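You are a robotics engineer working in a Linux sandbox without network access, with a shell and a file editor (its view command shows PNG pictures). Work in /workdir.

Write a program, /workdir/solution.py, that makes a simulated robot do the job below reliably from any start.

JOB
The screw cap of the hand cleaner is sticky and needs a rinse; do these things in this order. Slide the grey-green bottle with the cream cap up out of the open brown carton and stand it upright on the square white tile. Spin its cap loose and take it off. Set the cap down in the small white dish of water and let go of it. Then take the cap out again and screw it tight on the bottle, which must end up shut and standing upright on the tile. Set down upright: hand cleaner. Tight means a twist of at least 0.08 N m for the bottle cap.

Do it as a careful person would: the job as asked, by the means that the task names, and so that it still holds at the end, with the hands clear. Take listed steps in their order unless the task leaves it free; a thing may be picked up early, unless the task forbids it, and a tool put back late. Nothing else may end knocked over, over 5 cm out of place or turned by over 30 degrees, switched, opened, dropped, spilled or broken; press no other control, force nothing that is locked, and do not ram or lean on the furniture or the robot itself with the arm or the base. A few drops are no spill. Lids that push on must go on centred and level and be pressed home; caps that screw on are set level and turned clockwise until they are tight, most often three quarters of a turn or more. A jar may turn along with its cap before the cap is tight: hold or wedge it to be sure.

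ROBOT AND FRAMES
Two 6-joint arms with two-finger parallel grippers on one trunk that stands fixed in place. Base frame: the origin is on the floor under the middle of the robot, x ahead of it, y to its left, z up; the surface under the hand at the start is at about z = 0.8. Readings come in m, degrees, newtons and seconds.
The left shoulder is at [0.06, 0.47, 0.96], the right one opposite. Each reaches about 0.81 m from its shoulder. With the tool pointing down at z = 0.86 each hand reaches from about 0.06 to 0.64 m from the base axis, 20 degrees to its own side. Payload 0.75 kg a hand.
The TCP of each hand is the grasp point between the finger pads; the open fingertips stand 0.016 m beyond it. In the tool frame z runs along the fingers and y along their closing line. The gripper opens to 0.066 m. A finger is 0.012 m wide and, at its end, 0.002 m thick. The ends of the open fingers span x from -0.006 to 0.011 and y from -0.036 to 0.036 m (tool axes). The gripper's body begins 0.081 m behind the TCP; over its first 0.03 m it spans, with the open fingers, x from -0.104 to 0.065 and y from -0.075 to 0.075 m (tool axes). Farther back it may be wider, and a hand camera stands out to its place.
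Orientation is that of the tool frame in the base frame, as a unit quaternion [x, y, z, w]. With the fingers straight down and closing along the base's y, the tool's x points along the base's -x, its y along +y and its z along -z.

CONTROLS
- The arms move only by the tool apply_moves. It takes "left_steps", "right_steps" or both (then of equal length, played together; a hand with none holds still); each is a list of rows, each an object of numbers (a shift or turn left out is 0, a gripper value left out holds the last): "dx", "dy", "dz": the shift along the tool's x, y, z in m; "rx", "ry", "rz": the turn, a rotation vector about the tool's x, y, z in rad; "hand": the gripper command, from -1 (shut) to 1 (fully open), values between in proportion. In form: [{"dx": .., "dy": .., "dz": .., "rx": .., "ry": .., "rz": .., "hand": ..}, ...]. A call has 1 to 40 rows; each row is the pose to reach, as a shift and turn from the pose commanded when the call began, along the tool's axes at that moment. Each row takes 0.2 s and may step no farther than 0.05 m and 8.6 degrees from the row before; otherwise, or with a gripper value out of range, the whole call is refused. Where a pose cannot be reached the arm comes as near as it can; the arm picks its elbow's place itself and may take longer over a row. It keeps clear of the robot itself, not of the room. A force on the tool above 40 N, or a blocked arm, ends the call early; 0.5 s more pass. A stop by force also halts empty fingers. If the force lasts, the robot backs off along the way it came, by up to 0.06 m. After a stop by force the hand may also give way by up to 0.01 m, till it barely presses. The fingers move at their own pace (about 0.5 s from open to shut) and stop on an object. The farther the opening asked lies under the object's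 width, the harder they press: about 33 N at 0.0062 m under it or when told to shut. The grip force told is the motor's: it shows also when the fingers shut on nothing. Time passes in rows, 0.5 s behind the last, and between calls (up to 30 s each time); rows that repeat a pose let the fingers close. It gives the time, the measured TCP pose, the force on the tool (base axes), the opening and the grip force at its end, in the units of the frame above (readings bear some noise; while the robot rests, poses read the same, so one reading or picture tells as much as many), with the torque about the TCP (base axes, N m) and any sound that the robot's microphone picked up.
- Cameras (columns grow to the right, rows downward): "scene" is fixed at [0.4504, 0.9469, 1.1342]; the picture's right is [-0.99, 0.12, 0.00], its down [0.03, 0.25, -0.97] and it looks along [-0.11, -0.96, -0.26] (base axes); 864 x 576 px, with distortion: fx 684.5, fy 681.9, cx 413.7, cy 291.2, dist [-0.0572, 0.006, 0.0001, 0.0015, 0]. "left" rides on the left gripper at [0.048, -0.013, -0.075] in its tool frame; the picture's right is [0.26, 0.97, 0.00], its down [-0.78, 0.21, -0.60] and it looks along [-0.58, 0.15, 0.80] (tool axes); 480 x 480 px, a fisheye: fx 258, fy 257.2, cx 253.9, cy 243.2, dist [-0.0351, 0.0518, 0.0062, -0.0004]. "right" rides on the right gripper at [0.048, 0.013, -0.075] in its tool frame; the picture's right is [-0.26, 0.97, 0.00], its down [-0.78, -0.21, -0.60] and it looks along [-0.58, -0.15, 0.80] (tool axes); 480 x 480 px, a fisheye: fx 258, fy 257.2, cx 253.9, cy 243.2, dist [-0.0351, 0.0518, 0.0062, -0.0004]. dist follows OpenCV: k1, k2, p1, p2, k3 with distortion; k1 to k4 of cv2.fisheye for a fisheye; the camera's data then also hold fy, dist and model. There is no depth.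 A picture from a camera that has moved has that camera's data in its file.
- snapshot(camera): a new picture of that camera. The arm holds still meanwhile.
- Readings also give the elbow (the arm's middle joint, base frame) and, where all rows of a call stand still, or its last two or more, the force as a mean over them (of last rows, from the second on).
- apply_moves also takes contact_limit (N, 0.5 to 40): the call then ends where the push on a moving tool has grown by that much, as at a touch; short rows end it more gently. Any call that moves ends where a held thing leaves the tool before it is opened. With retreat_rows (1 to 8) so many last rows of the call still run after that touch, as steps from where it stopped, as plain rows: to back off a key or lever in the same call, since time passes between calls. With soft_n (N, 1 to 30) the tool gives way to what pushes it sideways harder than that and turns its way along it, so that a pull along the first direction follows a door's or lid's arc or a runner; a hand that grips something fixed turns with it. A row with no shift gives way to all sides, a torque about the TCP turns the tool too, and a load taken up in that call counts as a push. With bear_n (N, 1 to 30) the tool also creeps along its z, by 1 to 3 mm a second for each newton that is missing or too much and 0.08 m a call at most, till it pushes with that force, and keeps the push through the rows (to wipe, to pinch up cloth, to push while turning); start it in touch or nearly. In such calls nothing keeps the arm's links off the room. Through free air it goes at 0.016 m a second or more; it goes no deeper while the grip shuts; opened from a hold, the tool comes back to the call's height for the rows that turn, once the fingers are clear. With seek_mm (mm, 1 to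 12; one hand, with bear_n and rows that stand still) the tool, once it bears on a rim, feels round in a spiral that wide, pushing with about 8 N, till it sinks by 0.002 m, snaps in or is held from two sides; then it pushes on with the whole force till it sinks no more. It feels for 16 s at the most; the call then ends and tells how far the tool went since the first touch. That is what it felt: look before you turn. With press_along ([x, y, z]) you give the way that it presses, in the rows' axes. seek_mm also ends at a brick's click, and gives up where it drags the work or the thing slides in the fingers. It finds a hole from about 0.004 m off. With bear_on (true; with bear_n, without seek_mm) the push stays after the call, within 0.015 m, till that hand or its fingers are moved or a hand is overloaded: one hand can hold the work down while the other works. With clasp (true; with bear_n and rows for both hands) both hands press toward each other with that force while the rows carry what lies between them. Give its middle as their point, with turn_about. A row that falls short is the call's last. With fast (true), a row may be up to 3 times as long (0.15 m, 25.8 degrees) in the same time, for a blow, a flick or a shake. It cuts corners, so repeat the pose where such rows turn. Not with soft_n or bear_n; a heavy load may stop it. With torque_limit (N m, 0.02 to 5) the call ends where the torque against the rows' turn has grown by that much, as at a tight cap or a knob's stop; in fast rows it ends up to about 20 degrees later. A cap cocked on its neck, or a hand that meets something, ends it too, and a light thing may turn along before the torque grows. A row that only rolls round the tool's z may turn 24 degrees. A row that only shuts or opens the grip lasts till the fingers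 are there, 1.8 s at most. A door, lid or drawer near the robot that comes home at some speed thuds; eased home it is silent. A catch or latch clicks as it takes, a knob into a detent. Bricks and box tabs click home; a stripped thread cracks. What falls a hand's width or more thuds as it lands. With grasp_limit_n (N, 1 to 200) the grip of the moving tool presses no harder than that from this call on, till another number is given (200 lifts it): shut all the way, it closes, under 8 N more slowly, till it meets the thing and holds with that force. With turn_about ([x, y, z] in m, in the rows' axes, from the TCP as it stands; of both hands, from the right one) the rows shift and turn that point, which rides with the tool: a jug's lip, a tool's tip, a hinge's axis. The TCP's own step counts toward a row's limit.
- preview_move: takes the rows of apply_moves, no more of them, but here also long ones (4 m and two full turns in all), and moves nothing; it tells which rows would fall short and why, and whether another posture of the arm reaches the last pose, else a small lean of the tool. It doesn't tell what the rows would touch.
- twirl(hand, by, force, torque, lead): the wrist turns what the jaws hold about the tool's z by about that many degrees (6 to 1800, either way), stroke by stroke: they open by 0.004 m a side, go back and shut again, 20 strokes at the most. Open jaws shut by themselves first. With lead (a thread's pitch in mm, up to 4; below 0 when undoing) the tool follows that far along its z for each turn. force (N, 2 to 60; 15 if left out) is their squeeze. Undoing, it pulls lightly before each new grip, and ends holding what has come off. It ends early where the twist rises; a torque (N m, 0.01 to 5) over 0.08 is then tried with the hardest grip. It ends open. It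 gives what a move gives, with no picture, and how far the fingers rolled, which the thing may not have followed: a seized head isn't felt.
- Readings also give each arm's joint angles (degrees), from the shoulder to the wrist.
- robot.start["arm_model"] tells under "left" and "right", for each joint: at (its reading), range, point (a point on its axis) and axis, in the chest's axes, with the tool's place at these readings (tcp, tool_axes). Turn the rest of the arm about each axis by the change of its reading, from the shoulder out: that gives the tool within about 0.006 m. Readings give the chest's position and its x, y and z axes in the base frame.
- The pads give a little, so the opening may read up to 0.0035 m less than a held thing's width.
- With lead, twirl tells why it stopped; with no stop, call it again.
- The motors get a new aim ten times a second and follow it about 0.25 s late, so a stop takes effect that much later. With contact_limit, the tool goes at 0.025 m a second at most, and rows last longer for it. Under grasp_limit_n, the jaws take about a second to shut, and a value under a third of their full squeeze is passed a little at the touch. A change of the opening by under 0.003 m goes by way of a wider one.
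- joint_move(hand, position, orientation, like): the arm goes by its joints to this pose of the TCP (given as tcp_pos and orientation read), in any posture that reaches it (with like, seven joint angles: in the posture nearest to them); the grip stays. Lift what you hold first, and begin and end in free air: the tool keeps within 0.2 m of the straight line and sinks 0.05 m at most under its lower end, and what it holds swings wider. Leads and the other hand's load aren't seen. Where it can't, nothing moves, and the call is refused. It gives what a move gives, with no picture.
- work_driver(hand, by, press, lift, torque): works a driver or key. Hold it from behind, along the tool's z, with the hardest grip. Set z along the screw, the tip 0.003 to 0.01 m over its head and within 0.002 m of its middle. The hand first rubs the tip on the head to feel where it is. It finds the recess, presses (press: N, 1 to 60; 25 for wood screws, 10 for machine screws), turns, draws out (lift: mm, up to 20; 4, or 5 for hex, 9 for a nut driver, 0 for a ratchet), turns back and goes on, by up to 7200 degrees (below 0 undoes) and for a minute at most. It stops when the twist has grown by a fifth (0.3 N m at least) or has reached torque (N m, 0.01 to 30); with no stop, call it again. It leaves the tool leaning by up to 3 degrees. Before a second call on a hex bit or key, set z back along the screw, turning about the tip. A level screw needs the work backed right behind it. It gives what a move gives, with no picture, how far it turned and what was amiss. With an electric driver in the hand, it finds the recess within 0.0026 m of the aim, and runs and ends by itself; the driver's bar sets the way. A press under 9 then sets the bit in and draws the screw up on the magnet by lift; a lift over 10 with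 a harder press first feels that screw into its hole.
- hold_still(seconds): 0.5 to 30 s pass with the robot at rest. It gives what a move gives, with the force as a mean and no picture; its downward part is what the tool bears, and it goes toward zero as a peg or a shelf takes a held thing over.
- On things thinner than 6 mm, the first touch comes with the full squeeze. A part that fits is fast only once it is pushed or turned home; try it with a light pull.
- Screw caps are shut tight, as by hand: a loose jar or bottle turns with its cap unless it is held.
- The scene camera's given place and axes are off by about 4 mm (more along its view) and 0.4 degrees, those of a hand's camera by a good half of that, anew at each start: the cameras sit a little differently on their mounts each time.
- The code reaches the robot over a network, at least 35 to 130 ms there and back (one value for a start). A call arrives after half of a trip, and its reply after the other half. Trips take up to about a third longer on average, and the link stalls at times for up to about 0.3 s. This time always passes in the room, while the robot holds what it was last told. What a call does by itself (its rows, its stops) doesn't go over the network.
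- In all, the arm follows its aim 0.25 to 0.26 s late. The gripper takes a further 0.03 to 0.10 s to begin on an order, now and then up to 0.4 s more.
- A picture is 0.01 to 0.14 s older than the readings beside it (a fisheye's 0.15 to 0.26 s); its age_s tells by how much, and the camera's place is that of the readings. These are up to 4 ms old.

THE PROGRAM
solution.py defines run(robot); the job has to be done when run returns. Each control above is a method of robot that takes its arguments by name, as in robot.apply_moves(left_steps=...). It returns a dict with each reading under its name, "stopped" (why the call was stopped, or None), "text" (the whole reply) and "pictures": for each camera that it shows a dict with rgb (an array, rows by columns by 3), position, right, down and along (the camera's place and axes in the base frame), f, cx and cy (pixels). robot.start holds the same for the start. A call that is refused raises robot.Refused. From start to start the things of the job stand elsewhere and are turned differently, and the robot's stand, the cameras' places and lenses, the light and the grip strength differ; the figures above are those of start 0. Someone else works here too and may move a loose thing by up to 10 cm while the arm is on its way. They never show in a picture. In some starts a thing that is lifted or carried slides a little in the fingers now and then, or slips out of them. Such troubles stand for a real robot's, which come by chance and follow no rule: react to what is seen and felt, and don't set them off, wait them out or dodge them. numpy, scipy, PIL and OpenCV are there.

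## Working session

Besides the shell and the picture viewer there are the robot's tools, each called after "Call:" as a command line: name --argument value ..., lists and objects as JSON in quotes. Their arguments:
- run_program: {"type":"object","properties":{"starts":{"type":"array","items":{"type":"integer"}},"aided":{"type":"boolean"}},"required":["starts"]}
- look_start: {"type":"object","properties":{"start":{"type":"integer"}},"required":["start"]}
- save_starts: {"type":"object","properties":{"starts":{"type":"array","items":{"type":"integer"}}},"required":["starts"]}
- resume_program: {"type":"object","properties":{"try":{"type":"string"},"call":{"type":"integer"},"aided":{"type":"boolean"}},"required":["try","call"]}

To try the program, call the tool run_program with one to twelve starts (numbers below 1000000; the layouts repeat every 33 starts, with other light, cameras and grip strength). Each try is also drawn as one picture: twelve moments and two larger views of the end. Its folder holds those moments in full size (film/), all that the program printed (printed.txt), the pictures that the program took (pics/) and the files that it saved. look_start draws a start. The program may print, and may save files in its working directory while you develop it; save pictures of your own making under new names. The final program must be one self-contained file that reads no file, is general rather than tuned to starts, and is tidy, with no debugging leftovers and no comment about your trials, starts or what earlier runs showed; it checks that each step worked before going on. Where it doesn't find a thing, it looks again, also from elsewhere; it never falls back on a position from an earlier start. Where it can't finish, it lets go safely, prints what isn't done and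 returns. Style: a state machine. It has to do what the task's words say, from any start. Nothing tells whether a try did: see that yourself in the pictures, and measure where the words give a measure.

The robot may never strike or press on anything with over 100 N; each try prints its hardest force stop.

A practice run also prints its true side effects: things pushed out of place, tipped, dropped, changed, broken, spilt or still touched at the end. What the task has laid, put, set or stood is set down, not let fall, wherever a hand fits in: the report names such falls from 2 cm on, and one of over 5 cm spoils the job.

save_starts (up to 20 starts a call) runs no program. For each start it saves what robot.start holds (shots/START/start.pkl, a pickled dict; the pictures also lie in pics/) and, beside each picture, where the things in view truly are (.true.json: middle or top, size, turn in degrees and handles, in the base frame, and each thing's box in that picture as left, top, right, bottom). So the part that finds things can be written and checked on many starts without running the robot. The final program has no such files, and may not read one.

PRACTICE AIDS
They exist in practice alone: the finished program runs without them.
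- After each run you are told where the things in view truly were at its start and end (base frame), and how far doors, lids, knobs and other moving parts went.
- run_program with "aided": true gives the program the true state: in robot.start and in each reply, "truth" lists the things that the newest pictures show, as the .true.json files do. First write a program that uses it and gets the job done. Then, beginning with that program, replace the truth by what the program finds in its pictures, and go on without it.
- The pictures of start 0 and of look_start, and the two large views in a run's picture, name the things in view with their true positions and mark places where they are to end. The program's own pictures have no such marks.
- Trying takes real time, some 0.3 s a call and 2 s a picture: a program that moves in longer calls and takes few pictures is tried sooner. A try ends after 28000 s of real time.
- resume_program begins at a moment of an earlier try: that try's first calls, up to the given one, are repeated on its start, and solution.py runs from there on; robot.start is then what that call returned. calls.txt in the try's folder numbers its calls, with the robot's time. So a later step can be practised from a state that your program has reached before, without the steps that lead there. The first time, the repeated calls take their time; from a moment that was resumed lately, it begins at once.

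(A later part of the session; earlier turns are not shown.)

Call:
run_program --starts '[84011,84012,84013,84014,84015,84016,84017,84018,84019,84020,84021]'

```text
start 84011: the program ran to its end; ended at 400 s after 234 calls; force stops 0; side effects: none; picture: runs/062_start84011/film.png
truly, at the start (base frame, m): hand cleaner bottle middle [0.495, -0.062, 0.869], turned 66.0 degrees; baking tile top [0.403, 0.126, 0.805], turned -73.0 degrees; bottle cap middle [0.495, -0.062, 0.936], turned 66.0 degrees; mixing dish top [0.434, 0.319, 0.804], turned -149.0 degrees; open carton middle [0.5, -0.07, 0.842], turned 90.0 degrees; baking tile middle [0.403, 0.126, 0.803], turned -73.0 degrees; mixing dish middle [0.434, 0.319, 0.813], turned -149.0 degrees; top left small parts cabinet drawer middle [0.65, 0.43, 1.048], slid to 0.0 (shut 0.0, open 0.125); second left small parts cabinet drawer middle [0.65, 0.43, 0.975], slid to 0.0 (shut 0.0, open 0.125)
truly, at the end (base frame, m): hand cleaner bottle middle [0.403, 0.112, 0.871], turned -1.0 degrees; baking tile top [0.403, 0.126, 0.805], turned -74.0 degrees; bottle cap middle [0.403, 0.112, 0.938], turned 114.0 degrees; mixing dish top [0.434, 0.319, 0.804], turned -149.0 degrees; top left small parts cabinet drawer middle [0.65, 0.43, 1.048], slid to 0.0 (shut 0.0, open 0.125); mixing dish middle [0.434, 0.319, 0.813], turned -149.0 degrees; second left small parts cabinet drawer middle [0.65, 0.43, 0.975], slid to 0.0 (shut 0.0, open 0.125); baking tile middle [0.403, 0.126, 0.803], turned -74.0 degrees; open carton middle [0.5, -0.07, 0.842], turned 90.0 degrees; third left small parts cabinet drawer middle [0.65, 0.43, 0.902], slid to 0.0 (shut 0.0, open 0.125)
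truly, parts that move: top left small parts cabinet drawer slides from 0 (shut) to 125 (open) mm: 0 at the start, 0 to 0 on the way, 0 at the end; second left small parts cabinet drawer slides from 0 (shut) to 125 (open) mm: 0 at the start, 0 to 0 on the way, 0 at the end; third left small parts cabinet drawer slides from 0 (shut) to 125 (open) mm: 0 at the start, 0 to 0 on the way, 0 at the end; bottom left small parts cabinet drawer slides from 0 (shut) to 125 (open) mm: 0 at the start, 0 to 0 on the way, 0 at the end
The cap is rinsed and tight, and the bottle stands on the tile.

start 84012: the program ran to its end; ended at 605 s after 357 calls; force stops 0; side effects: none; picture: runs/062_start84012/film.png
truly, at the start (base frame, m): hand cleaner bottle middle [0.545, -0.062, 0.869], turned 66.0 degrees; baking tile top [0.589, 0.208, 0.805], turned 28.0 degrees; bottle cap middle [0.545, -0.062, 0.936], turned 66.0 degrees; mixing dish top [0.412, 0.232, 0.804], turned 47.0 degrees; mixing dish middle [0.412, 0.232, 0.813], turned 47.0 degrees; baking tile middle [0.589, 0.208, 0.803], turned 28.0 degrees
truly, at the end (base frame, m): hand cleaner bottle middle [0.593, 0.21, 0.871], turned -103.0 degrees; baking tile top [0.59, 0.208, 0.805], turned 28.0 degrees; bottle cap middle [0.593, 0.21, 0.938], turned 9.0 degrees; mixing dish top [0.412, 0.232, 0.804], turned 47.0 degrees; mixing dish middle [0.412, 0.232, 0.813], turned 47.0 degrees; top left small parts cabinet drawer middle [0.7, 0.43, 1.048], slid to 0.0 (shut 0.0, open 0.125); second left small parts cabinet drawer middle [0.7, 0.43, 0.975], slid to 0.0 (shut 0.0, open 0.125); marbled clay charm middle [0.699, 0.43, 0.96], turned 180.0 degrees; open carton middle [0.55, -0.07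, 0.842], turned 90.0 degrees
truly, parts that move: top left small parts cabinet drawer slides from 0 (shut) to 125 (open) mm: 0 at the start, 0 to 0 on the way, 0 at the end; second left small parts cabinet drawer slides from 0 (shut) to 125 (open) mm: 0 at the start, 0 to 0 on the way, 0 at the end
Setback: the arm was stopped (stopped in row 9 (left hand): the held thing left the tool; the commanded pose is now the measured one).
Setback: the arm was stopped (stopped in row 8 (left hand): the held thing left the tool; the commanded pose is now the measured one).
The cap is rinsed and tight, and the bottle stands on the tile.

start 84013: the program ran to its end; ended at 405 s after 235 calls; force stops 0; side effects: none; picture: runs/062_start84013/film.png
truly, at the start (base frame, m): hand cleaner bottle middle [0.495, -0.062, 0.869], turned 66.0 degrees; baking tile top [0.478, 0.116, 0.805], turned 162.0 degrees; bottle cap middle [0.495, -0.062, 0.936], turned 66.0 degrees; mixing dish top [0.492, 0.285, 0.804], turned 168.0 degrees; baking tile middle [0.478, 0.116, 0.803], turned 162.0 degrees; mixing dish middle [0.492, 0.285, 0.813], turned 168.0 degrees; open carton middle [0.5, -0.07, 0.842], turned 90.0 degrees; top left small parts cabinet drawer middle [0.65, 0.43, 1.048], slid to 0.0 (shut 0.0, open 0.125); second left small parts cabinet drawer middle [0.65, 0.43, 0.975], slid to 0.0 (shut 0.0, open 0.125); marbled clay charm middle [0.649, 0.43, 0.96], turned 180.0 degrees
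truly, at the end (base frame, m): hand cleaner bottle middle [0.463, 0.139, 0.871], turned -50.0 degrees; baking tile top [0.478, 0.116, 0.805], turned 162.0 degrees; bottle cap middle [0.463, 0.139, 0.938], turned 15.0 degrees; mixing dish top [0.492, 0.285, 0.804], turned 168.0 degrees; top left small parts cabinet drawer middle [0.65, 0.43, 1.048], slid to 0.0 (shut 0.0, open 0.125); second left small parts cabinet drawer middle [0.65, 0.43, 0.975], slid to 0.0 (shut 0.0, open 0.125); mixing dish middle [0.492, 0.285, 0.813], turned 168.0 degrees; marbled clay charm middle [0.649, 0.43, 0.96], turned 180.0 degrees; open carton middle [0.5, -0.07, 0.842], turned 90.0 degrees; baking tile middle [0.478, 0.116, 0.803], turned 162.0 degrees
truly, parts that move: top left small parts cabinet drawer slides from 0 (shut) to 125 (open) mm: 0 at the start, 0 to 0 on the way, 0 at the end; second left small parts cabinet drawer slides from 0 (shut) to 125 (open) mm: 0 at the start, 0 to 0 on the way, 0 at the end
The cap is rinsed and tight, and the bottle stands on the tile.

start 84014: the program ran to its end; ended at 420 s after 249 calls; force stops 0; side effects: none; picture: runs/062_start84014/film.png
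truly, at the start (base frame, m): hand cleaner bottle middle [0.495, -0.062, 0.869], turned 66.0 degrees; baking tile top [0.436, 0.123, 0.805], turned 132.0 degrees; bottle cap middle [0.495, -0.062, 0.936], turned 66.0 degrees; mixing dish top [0.474, 0.306, 0.804], turned -57.0 degrees; baking tile middle [0.436, 0.123, 0.803], turned 132.0 degrees; mixing dish middle [0.474, 0.306, 0.813], turned -57.0 degrees; open carton middle [0.5, -0.07, 0.842], turned 90.0 degrees
truly, at the end (base frame, m): hand cleaner bottle middle [0.449, 0.148, 0.871], turned -40.0 degrees; baking tile top [0.436, 0.123, 0.805], turned 132.0 degrees; bottle cap middle [0.449, 0.148, 0.938], turned 86.0 degrees; mixing dish top [0.474, 0.306, 0.804], turned -57.0 degrees; top left small parts cabinet drawer middle [0.65, 0.43, 1.048], slid to 0.0 (shut 0.0, open 0.125); mixing dish middle [0.474, 0.306, 0.813], turned -57.0 degrees; second left small parts cabinet drawer middle [0.65, 0.43, 0.975], slid to 0.0 (shut 0.0, open 0.125); marbled clay charm middle [0.649, 0.43, 0.96], turned 180.0 degrees; open carton middle [0.5, -0.07, 0.842], turned 90.0 degrees; third left small parts cabinet drawer middle [0.65, 0.43, 0.902], slid to 0.0 (shut 0.0, open 0.125); baking tile middle [0.436, 0.123, 0.803], turned 132.0 degrees; marbled clay charm middle [0.649, 0.43, 0.887], turned 140.0 degrees
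truly, parts that move: top left small parts cabinet drawer slides from 0 (shut) to 125 (open) mm: 0 at the start, 0 to 0 on the way, 0 at the end; second left small parts cabinet drawer slides from 0 (shut) to 125 (open) mm: 0 at the start, 0 to 0 on the way, 0 at the end; third left small parts cabinet drawer slides from 0 (shut) to 125 (open) mm: 0 at the start, 0 to 0 on the way, 0 at the end; bottom left small parts cabinet drawer slides from 0 (shut) to 125 (open) mm: 0 at the start, 0 to 0 on the way, 0 at the end
The cap is rinsed and tight, and the bottle stands on the tile.

start 84015: the program ran to its end; ended at 427 s after 241 calls; force stops 0; side effects: none; picture: runs/062_start84015/film.png
truly, at the start (base frame, m): hand cleaner bottle middle [0.545, -0.062, 0.869], turned 66.0 degrees; baking tile top [0.457, 0.126, 0.805], turned -176.0 degrees; bottle cap middle [0.545, -0.062, 0.936], turned 66.0 degrees; mixing dish top [0.553, 0.417, 0.804], turned -108.0 degrees; baking tile middle [0.457, 0.126, 0.803], turned -176.0 degrees; mixing dish middle [0.553, 0.417, 0.813], turned -108.0 degrees; open carton middle [0.55, -0.07, 0.842], turned 90.0 degrees; top left small parts cabinet drawer middle [0.7, 0.43, 1.048], slid to 0.0 (shut 0.0, open 0.125); second left small parts cabinet drawer middle [0.7, 0.43, 0.975], slid to 0.0 (shut 0.0, open 0.125); third left small parts cabinet drawer middle [0.7, 0.43, 0.902], slid to 0.0 (shut 0.0, open 0.125)
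truly, at the end (base frame, m): hand cleaner bottle middle [0.434, 0.148, 0.871], turned -134.0 degrees; baking tile top [0.457, 0.126, 0.805], turned -176.0 degrees; bottle cap middle [0.434, 0.148, 0.938], turned -92.0 degrees; mixing dish top [0.554, 0.416, 0.804], turned -110.0 degrees; top left small parts cabinet drawer middle [0.7, 0.43, 1.048], slid to 0.0 (shut 0.0, open 0.125); mixing dish middle [0.554, 0.416, 0.813], turned -110.0 degrees; second left small parts cabinet drawer middle [0.7, 0.43, 0.975], slid to 0.0 (shut 0.0, open 0.125); baking tile middle [0.457, 0.126, 0.803], turned -176.0 degrees; open carton middle [0.55, -0.07, 0.842], turned 90.0 degrees
truly, parts that move: top left small parts cabinet drawer slides from 0 (shut) to 125 (open) mm: 0 at the start, 0 to 0 on the way, 0 at the end; second left small parts cabinet drawer slides from 0 (shut) to 125 (open) mm: 0 at the start, 0 to 0 on the way, 0 at the end; third left small parts cabinet drawer slides from 0 (shut) to 125 (open) mm: 0 at the start, 0 to 0 on the way, 0 at the end; bottom left small parts cabinet drawer slides from 0 (shut) to 125 (open) mm: 0 at the start, 0 to 0 on the way, 0 at the end; second second small parts cabinet drawer slides from 0 (shut) to 125 (open) mm: 0 at the start, 0 to 0 on the way, 0 at the end; third second small parts cabinet drawer slides from 0 (shut) to 125 (open) mm: 0 at the start, 0 to 0 on the way, 0 at the end; bottom second small parts cabinet drawer slides from 0 (shut) to 125 (open) mm: 0 at the start, 0 to 0 on the way, 0 at the end
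The cap is rinsed and tight, and the bottle stands on the tile.

start 84016: the program ran to its end; ended at 417 s after 247 calls; force stops 0; side effects: none; picture: runs/062_start84016/film.png
truly, at the start (base frame, m): hand cleaner bottle middle [0.495, -0.012, 0.869], turned 66.0 degrees; baking tile top [0.539, 0.207, 0.805], turned -153.0 degrees; bottle cap middle [0.495, -0.012, 0.936], turned 66.0 degrees; mixing dish top [0.363, 0.325, 0.804], turned -5.0 degrees; mixing dish middle [0.363, 0.325, 0.813], turned -5.0 degrees; open carton middle [0.5, -0.02, 0.842], turned 90.0 degrees; baking tile middle [0.539, 0.207, 0.803], turned -153.0 degrees; second left small parts cabinet drawer middle [0.65, 0.48, 0.975], slid to 0.0 (shut 0.0, open 0.125); third left small parts cabinet drawer middle [0.65, 0.48, 0.902], slid to 0.0 (shut 0.0, open 0.125)
truly, at the end (base frame, m): hand cleaner bottle middle [0.541, 0.208, 0.871], turned -37.0 degrees; baking tile top [0.539, 0.207, 0.805], turned -153.0 degrees; bottle cap middle [0.541, 0.208, 0.938], turned 11.0 degrees; mixing dish top [0.362, 0.325, 0.804], turned -3.0 degrees; mixing dish middle [0.362, 0.325, 0.813], turned -3.0 degrees; second left small parts cabinet drawer middle [0.65, 0.48, 0.975], slid to 0.0 (shut 0.0, open 0.125); open carton middle [0.5, -0.02, 0.842], turned 90.0 degrees; baking tile middle [0.539, 0.207, 0.803], turned -153.0 degrees; third left small parts cabinet drawer middle [0.65, 0.48, 0.902], slid to 0.0 (shut 0.0, open 0.125)
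truly, parts that move: second left small parts cabinet drawer slides from 0 (shut) to 125 (open) mm: 0 at the start, 0 to 0 on the way, 0 at the end; third left small parts cabinet drawer slides from 0 (shut) to 125 (open) mm: 0 at the start, 0 to 0 on the way, 0 at the end; bottom left small parts cabinet drawer slides from 0 (shut) to 125 (open) mm: 0 at the start, 0 to 0 on the way, 0 at the end
The cap is rinsed and tight, and the bottle stands on the tile.

start 84017: the program ran to its end; ended at 520 s after 311 calls; force stops 0; side effects: none; picture: runs/062_start84017/film.png
truly, at the start (base frame, m): hand cleaner bottle middle [0.495, -0.062, 0.869], turned 66.0 degrees; baking tile top [0.458, 0.118, 0.805], turned 154.0 degrees; bottle cap middle [0.495, -0.062, 0.936], turned 66.0 degrees; mixing dish top [0.423, 0.325, 0.804], turned -100.0 degrees; open carton middle [0.5, -0.07, 0.842], turned 90.0 degrees; baking tile middle [0.458, 0.118, 0.803], turned 154.0 degrees; mixing dish middle [0.423, 0.325, 0.813], turned -100.0 degrees; clay mould pack middle [0.724, -0.192, 0.824], turned -43.0 degrees
truly, at the end (base frame, m): hand cleaner bottle middle [0.434, 0.135, 0.871], turned 125.0 degrees; baking tile top [0.458, 0.118, 0.805], turned 154.0 degrees; bottle cap middle [0.434, 0.135, 0.938], turned -145.0 degrees; mixing dish top [0.423, 0.325, 0.804], turned -100.0 degrees; mixing dish middle [0.423, 0.325, 0.813], turned -100.0 degrees; open carton middle [0.5, -0.07, 0.842], turned 90.0 degrees; baking tile middle [0.458, 0.118, 0.803], turned 154.0 degrees
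The cap is rinsed and tight, and the bottle stands on the tile.

start 84018: the program ran to its end; ended at 418 s after 239 calls; force stops 0; side effects: none; picture: runs/062_start84018/film.png
truly, at the start (base frame, m): hand cleaner bottle middle [0.495, -0.012, 0.869], turned 66.0 degrees; baking tile top [0.411, 0.249, 0.805], turned 98.0 degrees; bottle cap middle [0.495, -0.012, 0.936], turned 66.0 degrees; mixing dish top [0.513, 0.398, 0.804], turned -135.0 degrees; baking tile middle [0.411, 0.249, 0.803], turned 98.0 degrees; mixing dish middle [0.513, 0.398, 0.813], turned -135.0 degrees; open carton middle [0.5, -0.02, 0.842], turned 90.0 degrees; top left small parts cabinet drawer middle [0.65, 0.48, 1.048], slid to 0.0 (shut 0.0, open 0.125); second left small parts cabinet drawer middle [0.65, 0.48, 0.975], slid to 0.0 (shut 0.0, open 0.125); third left small parts cabinet drawer middle [0.65, 0.48, 0.902], slid to 0.0 (shut 0.0, open 0.125)
truly, at the end (base frame, m): hand cleaner bottle middle [0.411, 0.248, 0.871], turned -81.0 degrees; baking tile top [0.411, 0.249, 0.805], turned 98.0 degrees; bottle cap middle [0.411, 0.248, 0.938], turned 44.0 degrees; mixing dish top [0.512, 0.4, 0.804], turned -135.0 degrees; baking tile middle [0.411, 0.249, 0.803], turned 98.0 degrees; top left small parts cabinet drawer middle [0.65, 0.48, 1.048], slid to 0.0 (shut 0.0, open 0.125); mixing dish middle [0.512, 0.4, 0.813], turned -135.0 degrees; second left small parts cabinet drawer middle [0.65, 0.48, 0.975], slid to 0.0 (shut 0.0, open 0.125); open carton middle [0.5, -0.02, 0.842], turned 90.0 degrees; third left small parts cabinet drawer middle [0.65, 0.48, 0.902], slid to 0.0 (shut 0.0, open 0.125)
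truly, parts that move: top left small parts cabinet drawer slides from 0 (shut) to 125 (open) mm: 0 at the start, 0 to 0 on the way, 0 at the end; second left small parts cabinet drawer slides from 0 (shut) to 125 (open) mm: 0 at the start, 0 to 0 on the way, 0 at the end; third left small parts cabinet drawer slides from 0 (shut) to 125 (open) mm: 0 at the start, 0 to 0 on the way, 0 at the end; bottom left small parts cabinet drawer slides from 0 (shut) to 125 (open) mm: 0 at the start, 0 to 0 on the way, 0 at the end; bottom second small parts cabinet drawer slides from 0 (shut) to 125 (open) mm: 0 at the start, 0 to 0 on the way, 0 at the end
The cap is rinsed and tight, and the bottle stands on the tile.

start 84019: the program ran to its end; ended at 433 s after 244 calls; force stops 0; side effects: none; picture: runs/062_start84019/film.png
truly, at the start (base frame, m): hand cleaner bottle middle [0.495, -0.112, 0.869], turned 66.0 degrees; baking tile top [0.421, 0.102, 0.805], turned -132.0 degrees; bottle cap middle [0.495, -0.112, 0.936], turned 66.0 degrees; mixing dish top [0.507, 0.289, 0.804], turned -39.0 degrees; open carton middle [0.5, -0.12, 0.842], turned 90.0 degrees; baking tile middle [0.421, 0.102, 0.803], turned -132.0 degrees; mixing dish middle [0.507, 0.289, 0.813], turned -39.0 degrees
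truly, at the end (base frame, m): hand cleaner bottle middle [0.408, 0.11, 0.871], turned -77.0 degrees; baking tile top [0.421, 0.102, 0.805], turned -133.0 degrees; bottle cap middle [0.408, 0.11, 0.938], turned 51.0 degrees; mixing dish top [0.507, 0.289, 0.804], turned -39.0 degrees; mixing dish middle [0.507, 0.289, 0.813], turned -39.0 degrees; open carton middle [0.5, -0.12, 0.842], turned 90.0 degrees; baking tile middle [0.421, 0.102, 0.803], turned -133.0 degrees
truly, parts that move: bottom left small parts cabinet drawer slides from 0 (shut) to 125 (open) mm: 0 at the start, 0 to 0 on the way, 0 at the end
The cap is rinsed and tight, and the bottle stands on the tile.

start 84020: the program ran to its end; ended at 768 s after 445 calls; force stops 0; side effects: none; picture: runs/062_start84020/film.png
truly, at the start (base frame, m): hand cleaner bottle middle [0.495, -0.112, 0.869], turned 66.0 degrees; baking tile top [0.397, 0.109, 0.805], turned -142.0 degrees; bottle cap middle [0.495, -0.112, 0.936], turned 66.0 degrees; mixing dish top [0.458, 0.288, 0.804], turned -109.0 degrees; baking tile middle [0.397, 0.109, 0.803], turned -142.0 degrees; mixing dish middle [0.458, 0.288, 0.813], turned -109.0 degrees; open carton middle [0.5, -0.12, 0.842], turned 90.0 degrees
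truly, at the end (base frame, m): hand cleaner bottle middle [0.394, 0.1, 0.871], turned 88.0 degrees; baking tile top [0.397, 0.109, 0.805], turned -142.0 degrees; bottle cap middle [0.407, 0.297, 0.813], turned 139.0 degrees; mixing dish top [0.457, 0.287, 0.804], turned -109.0 degrees; mixing dish middle [0.457, 0.287, 0.813], turned -109.0 degrees; baking tile middle [0.397, 0.109, 0.803], turned -142.0 degrees; open carton middle [0.5, -0.12, 0.842], turned 90.0 degrees
Setback: lost sight of what the hand works on.
Setback: cannot find the cap.
Setback: cannot find the cap.
Setback: cannot find the cap.
Setback: cannot find the cap.
Setback: cannot find the cap.
Setback: cannot find the cap.
Setback: cannot find the cap.
Setback: cannot find the cap.
Setback: cannot find the cap.
Setback: cannot find the cap.
Setback: cannot find the cap.
Not done: shutting the bottle.

start 84021: the program ran to its end; ended at 489 s after 282 calls; force stops 0; side effects: none; picture: runs/062_start84021/film.png
truly, at the start (base frame, m): hand cleaner bottle middle [0.495, -0.012, 0.869], turned 66.0 degrees; baking tile top [0.386, 0.167, 0.805], turned -9.0 degrees; bottle cap middle [0.495, -0.012, 0.936], turned 66.0 degrees; mixing dish top [0.435, 0.325, 0.804], turned -29.0 degrees; baking tile middle [0.386, 0.167, 0.803], turned -9.0 degrees; open carton middle [0.5, -0.02, 0.842], turned 90.0 degrees; mixing dish middle [0.435, 0.325, 0.813], turned -29.0 degrees
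truly, at the end (base frame, m): hand cleaner bottle middle [0.395, 0.169, 0.871], turned -42.0 degrees; baking tile top [0.386, 0.167, 0.805], turned -9.0 degrees; bottle cap middle [0.395, 0.169, 0.938], turned 52.0 degrees; mixing dish top [0.435, 0.325, 0.804], turned -29.0 degrees; mixing dish middle [0.435, 0.325, 0.813], turned -29.0 degrees; top left small parts cabinet drawer middle [0.65, 0.48, 1.048], slid to 0.0 (shut 0.0, open 0.125); baking tile middle [0.386, 0.167, 0.803], turned -9.0 degrees; second left small parts cabinet drawer middle [0.65, 0.48, 0.975], slid to 0.0 (shut 0.0, open 0.125); marbled clay charm middle [0.649, 0.48, 0.96], turned 180.0 degrees; open carton middle [0.5, -0.02, 0.842], turned 90.0 degrees
truly, parts that move: top left small parts cabinet drawer slides from 0 (shut) to 125 (open) mm: 0 at the start, 0 to 0 on the way, 0 at the end; second left small parts cabinet drawer slides from 0 (shut) to 125 (open) mm: 0 at the start, 0 to 0 on the way, 0 at the end
The cap is rinsed and tight, and the bottle stands on the tile.
```

```bash
cd /workdir; cmp solution.py dev/final_v14.py && echo same; ls runs | tail -15; cat runs/062_start84020/printed.txt; cd /workdir; ls; ls dev
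```

```text
same
061_start84007
061_start84008
061_start84009
061_start84010
062_start84011
062_start84012
062_start84013
062_start84014
062_start84015
062_start84016
062_start84017
062_start84018
062_start84019
062_start84020
062_start84021
Setback: lost sight of what the hand works on.
Setback: cannot find the cap.
Setback: cannot find the cap.
Setback: cannot find the cap.
Setback: cannot find the cap.
Setback: cannot find the cap.
Setback: cannot find the cap.
Setback: cannot find the cap.
Setback: cannot find the cap.
Setback: cannot find the cap.
Setback: cannot find the cap.
Setback: cannot find the cap.
Not done: shutting the bottle.
__pycache__
dev
mont.py
pics
runs
shots
show.py
solution.py
start0
v
zoom.py
a2.py
a3.py
a4.py
arm.py
bak10
bak11
bak9
base.py
build.sh
calls.py
chk.py
chk2.py
common.py
dipoff.py
e1.py
e2.py
e3.py
e4.py
e5.py
e6.py
e7.py
ed.py
eq.py
exp1.txt
exp2.txt
exp3.txt
feas.py
final_v10.py
final_v11.py
final_v12.py
final_v13.py
final_v14.py
final_v9.py
hard.py
kin.py
mk_drop.sh
mk_resume.sh
old_p2_arm_v4.py
old_p3_job_v1.py
old_p3_job_v2.py
old_p3_job_v3.py
old_p3_job_v4.py
old_p3_job_v5.py
old_p3_job_v6.py
old_p3_job_v7.py
old_p3_job_v8.py
p0_head.py
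p1_vision.py
p2_arm.py
p3_job.py
p9_dev.py
plot.py
pv.py
rolls.py
rv.py
seat.py
shapes.py
sm.sh
st.sh
t1.py
t10.py
t11.py
t12.py
t13.py
t14.py
t15.py
t16.py
t17.py
t18.py
t19.py
t2.py
t20.py
t21.py
t22.py
t23.py
t24.py
t25.py
t26.py
t27.py
t28.py
t29.py
t3.py
t30.py
t31.py
t32.py
t33.py
t34.py
t35.py
t36.py
t37.py
t38.py
t39.py
t4.py
t40.py
t41.py
t42.py
t43.py
t44.py
t45.py
t46.py
t47.py
t48.py
t5.py
t6.py
t7.py
t8.py
t9.py
undo.py
util.py
v1.py
v2.py
v3.py
v4.py
v5.py
v6.py
vision.py
vt.py
walk.py
```

View /workdir/runs/062_start84020/film.png

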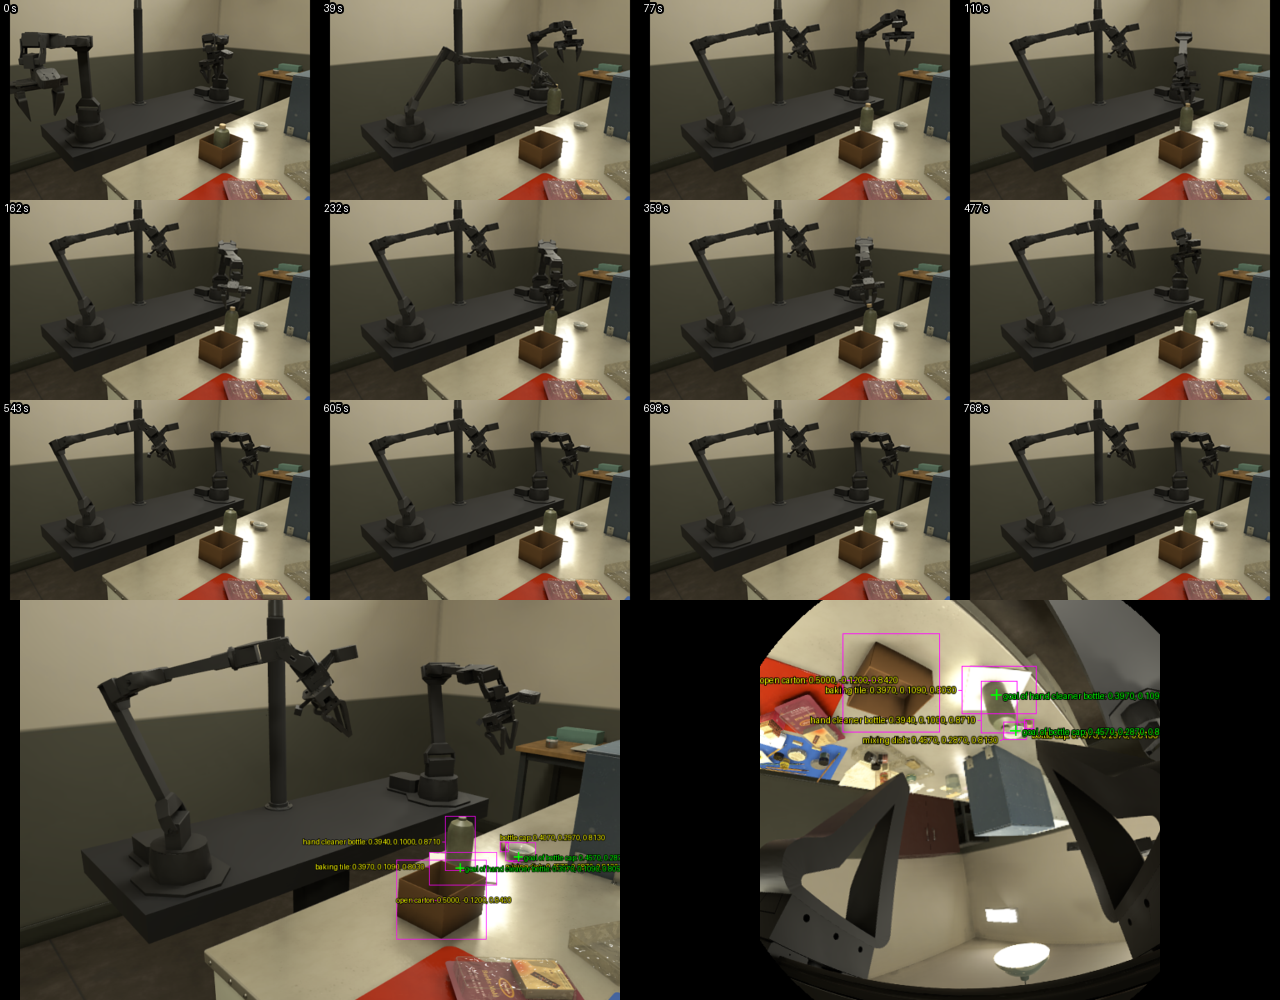

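```bash
cd /workdir; cat dev/pv.py dev/chk2.py dev/chk.py; ls runs/062_start84020 runs/062_start84020/pics | head -150; awk 'NR>150 && NR<330' runs/062_start84020/calls.txt | cut -c1-170
```

```text
import sys,os
from util import *
def load(run,i):
    D=f'/workdir/runs/{run}'; snaps=[int(l.split()[0]) for l in open(D+'/calls.txt') if 'snapshot' in l]
    f=[f for f in sorted(glob.glob(D+'/pics/*.png'),key=lambda f:int(os.path.basename(f).split('_')[0])) if '/000_' not in f][snaps.index(i)]; return cv2.imread(f)[:,:,::-1].copy()
ims=[]
for a in sys.argv[1:]:
    if '_' in a: run=a; continue
    im=load(run,int(a)); im=cv2.resize(im,(480,480*im.shape[0]//im.shape[1])); im=np.pad(im,((0,480-im.shape[0]),(0,0),(0,0))); cv2.putText(im,a,(5,20),0,0.6,(0,255,0),2); ims.append(im)
grid(ims,4,'/workdir/v/a.jpg')
import sys,glob,json,os,cv2,numpy as np
from util import grid
ims=[]
for D in sorted(glob.glob(f'/workdir/runs/{sys.argv[1]}_start*')):
    fs=sorted(glob.glob(D+'/pics/*_left.png'),key=lambda f:int(os.path.basename(f).split('_')[0]))
    low=[f for f in fs for d in [json.load(open(f[:-4]+'.json'))] if d['position'][2]<0.99 and d['along'][2]<-0.5]
    a=cv2.imread(low[min(3,len(low)-1)])[60:360,100:400,::-1] if low else np.zeros((300,300,3),np.uint8)
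    b=cv2.imread(sorted(glob.glob(D+'/film/*.png'))[-1])[:,:,::-1]
    b=cv2.resize(b,(300*b.shape[1]//b.shape[0],300))[:,:450]; b=np.pad(b,((0,0),(0,450-b.shape[1]),(0,0)))
    im=np.ascontiguousarray(a); cv2.putText(im,D[-5:],(5,20),0,0.6,(0,255,0),2); ims.append(im)
grid(ims,6,'/workdir/v/a.jpg')
import sys,glob,json,os,cv2,numpy as np
from util import grid
ims=[]
for D in sorted(glob.glob(f'/workdir/runs/{sys.argv[1]}_start*')):
    fs=sorted(glob.glob(D+'/pics/*_left.png'),key=lambda f:int(os.path.basename(f).split('_')[0]))
    low=[f for f in fs for d in [json.load(open(f[:-4]+'.json'))] if d['position'][2]<0.99 and d['along'][2]<-0.5]
    a=cv2.imread(low[min(3,len(low)-1)])[60:360,100:400,::-1] if low else np.zeros((300,300,3),np.uint8)
    b=cv2.imread(sorted(glob.glob(D+'/film/*.png'))[-1])[:,:,::-1]
    b=cv2.resize(b,(300*b.shape[1]//b.shape[0],300))[:,:450]; b=np.pad(b,((0,0),(0,450-b.shape[1]),(0,0)))
    im=np.hstack([a,b]); im=cv2.resize(im,(600,240)); cv2.putText(im,D[-5:],(5,20),0,0.6,(0,255,0),2); ims.append(im)
grid(ims,3,'/workdir/v/a.jpg')
runs/062_start84020:
calls.txt
film
film.png
pics
printed.txt
solution.py

runs/062_start84020/pics:
000_left.json
000_left.png
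000_right.json
000_right.png
000_scene.json
000_scene.png
004_right.json
004_right.png
008_right.json
008_right.png
012_right.json
012_right.png
016_right.json
016_right.png
018_right.json
018_right.png
023_right.json
023_right.png
029_left.json
029_left.png
032_left.json
032_left.png
033_scene.json
033_scene.png
046_left.json
046_left.png
047_right.json
047_right.png
050_left.json
050_left.png
056_left.json
056_left.png
060_left.json
060_left.png
063_left.json
063_left.png
069_left.json
069_left.png
075_left.json
075_left.png
080_left.json
080_left.png
092_left.json
092_left.png
096_left.json
096_left.png
099_left.json
099_left.png
103_left.json
103_left.png
107_left.json
107_left.png
110_left.json
110_left.png
112_left.json
112_left.png
115_left.json
115_left.png
118_left.json
118_left.png
125_left.json
125_left.png
132_left.json
132_left.png
139_left.json
139_left.png
145_left.json
145_left.png
147_left.json
147_left.png
154_left.json
154_left.png
160_left.json
160_left.png
162_left.json
162_left.png
170_left.json
170_left.png
176_left.json
176_left.png
179_left.json
179_left.png
182_left.json
182_left.png
185_left.json
185_left.png
188_left.json
188_left.png
192_left.json
192_left.png
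194_left.json
194_left.png
199_left.json
199_left.png
203_left.json
203_left.png
206_left.json
206_left.png
208_left.json
208_left.png
211_left.json
211_left.png
217_left.json
217_left.png
221_left.json
221_left.png
226_left.json
226_left.png
228_left.json
228_left.png
232_left.json
232_left.png
234_left.json
234_left.png
237_left.json
237_left.png
241_left.json
241_left.png
245_left.json
245_left.png
249_left.json
249_left.png
251_left.json
251_left.png
256_left.json
256_left.png
260_left.json
260_left.png
264_left.json
264_left.png
266_left.json
266_left.png
271_left.json
271_left.png
273_left.json
273_left.png
275_left.json
275_left.png
277_left.json
277_left.png
281_left.json
151 271.5 s snapshot
152 274.8 s apply_moves
153 274.9 s snapshot
154 278.0 s apply_moves
155 281.5 s apply_moves
156 281.6 s snapshot
157 283.6 s apply_moves
158 285.0 s apply_moves
159 286.4 s apply_moves
160 286.5 s snapshot
161 288.7 s apply_moves
162 288.8 s snapshot
163 290.5 s apply_moves
164 292.0 s apply_moves
165 294.6 s apply_moves
166 294.7 s snapshot
167 296.6 s apply_moves
168 298.0 s apply_moves
169 299.5 s apply_moves
170 299.6 s snapshot
171 301.5 s apply_moves
172 302.9 s apply_moves
173 303.0 s snapshot
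174 304.9 s apply_moves
175 305.1 s snapshot
176 306.6 s apply_moves
177 306.7 s snapshot
178 308.2 s apply_moves
179 311.6 s apply_moves
180 315.2 s apply_moves
181 318.9 s apply_moves
182 320.3 s apply_moves
183 320.4 s snapshot
184 322.9 s apply_moves
185 324.3 s apply_moves
186 324.4 s snapshot
187 326.0 s apply_moves
188 327.8 s apply_moves
189 329.2 s apply_moves
190 330.7 s apply_moves
191 330.8 s snapshot
192 332.4 s apply_moves
193 332.5 s snapshot
194 334.1 s apply_moves
195 335.6 s apply_moves
196 337.0 s apply_moves
197 337.1 s snapshot
198 338.7 s apply_moves
199 338.9 s snapshot
200 340.9 s apply_moves
201 341.0 s snapshot
202 343.0 s apply_moves
203 344.4 s apply_moves
204 345.8 s apply_moves
205 346.0 s snapshot
206 347.6 s apply_moves
207 349.0 s apply_moves
208 350.4 s apply_moves
209 350.6 s snapshot
210 352.2 s apply_moves
211 353.6 s apply_moves
212 355.0 s apply_moves
213 355.1 s snapshot
214 357.2 s apply_moves
215 357.3 s snapshot
216 358.9 s apply_moves
217 360.3 s apply_moves
218 361.7 s apply_moves
219 361.9 s snapshot
220 363.9 s apply_moves
221 365.4 s apply_moves
222 366.8 s apply_moves
223 366.9 s snapshot
224 368.5 s apply_moves
225 369.9 s apply_moves
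226 371.4 s apply_moves
227 371.5 s snapshot
228 373.3 s apply_moves
229 373.4 s snapshot
230 375.4 s apply_moves
231 376.8 s apply_moves
232 378.3 s apply_moves
233 378.4 s snapshot
234 380.0 s apply_moves
235 380.1 s snapshot
236 381.7 s apply_moves
237 381.9 s snapshot
238 383.9 s apply_moves
239 384.0 s snapshot
240 386.0 s apply_moves
241 387.4 s apply_moves
242 388.8 s apply_moves
243 388.9 s snapshot
244 390.6 s apply_moves
245 392.0 s apply_moves
246 393.4 s apply_moves
247 393.6 s snapshot
248 395.2 s apply_moves
249 396.6 s apply_moves
250 398.0 s apply_moves
251 398.1 s snapshot
252 399.8 s apply_moves
253 401.2 s apply_moves
254 402.6 s apply_moves
255 402.8 s snapshot
256 404.4 s apply_moves
257 405.8 s apply_moves
258 405.9 s snapshot
259 407.9 s apply_moves
260 408.0 s snapshot
261 409.6 s apply_moves
262 411.5 s apply_moves
263 412.9 s apply_moves
264 415.3 s apply_moves
265 416.7 s apply_moves
266 416.9 s snapshot
267 418.5 s apply_moves
268 420.7 s apply_moves
269 422.1 s apply_moves
270 424.2 s apply_moves
271 426.8 s apply_moves
272 426.9 s snapshot
273 434.7 s apply_moves
274 436.1 s apply_moves
275 436.3 s snapshot
276 439.3 s apply_moves
277 440.7 s apply_moves
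278 440.8 s snapshot
279 443.6 s apply_moves
280 443.7 s snapshot
281 447.0 s apply_moves
282 447.1 s snapshot
283 450.9 s apply_moves
284 451.0 s snapshot
285 451.8 s snapshot
286 454.1 s apply_moves
287 457.7 s apply_moves
288 457.8 s snapshot
289 460.6 s snapshot
290 467.2 s apply_moves
291 469.0 s apply_moves
292 469.1 s snapshot
293 471.1 s apply_moves
294 471.3 s snapshot
295 474.0 s apply_moves
296 474.1 s snapshot
297 477.4 s apply_moves
298 477.5 s snapshot
299 481.3 s apply_moves
300 481.4 s snapshot
301 482.3 s snapshot
302 484.5 s apply_moves
303 488.2 s apply_moves
304 488.3 s snapshot
305 495.6 s apply_moves
306 497.4 s apply_moves
307 497.5 s snapshot
308 499.9 s apply_moves
309 501.4 s apply_moves
310 501.5 s snapshot
311 504.2 s apply_moves
312 504.4 s snapshot
313 507.6 s apply_moves
314 507.7 s snapshot
315 511.5 s apply_moves
316 511.6 s snapshot
317 512.5 s snapshot
318 514.7 s apply_moves
319 518.3 s apply_moves
320 518.5 s snapshot
321 526.0 s apply_moves
322 527.5 s apply_moves
323 527.6 s snapshot
324 530.5 s apply_moves
325 532.0 s apply_moves
326 532.1 s snapshot
327 534.9 s apply_moves
328 535.0 s snapshot
329 538.2 s apply_moves
```

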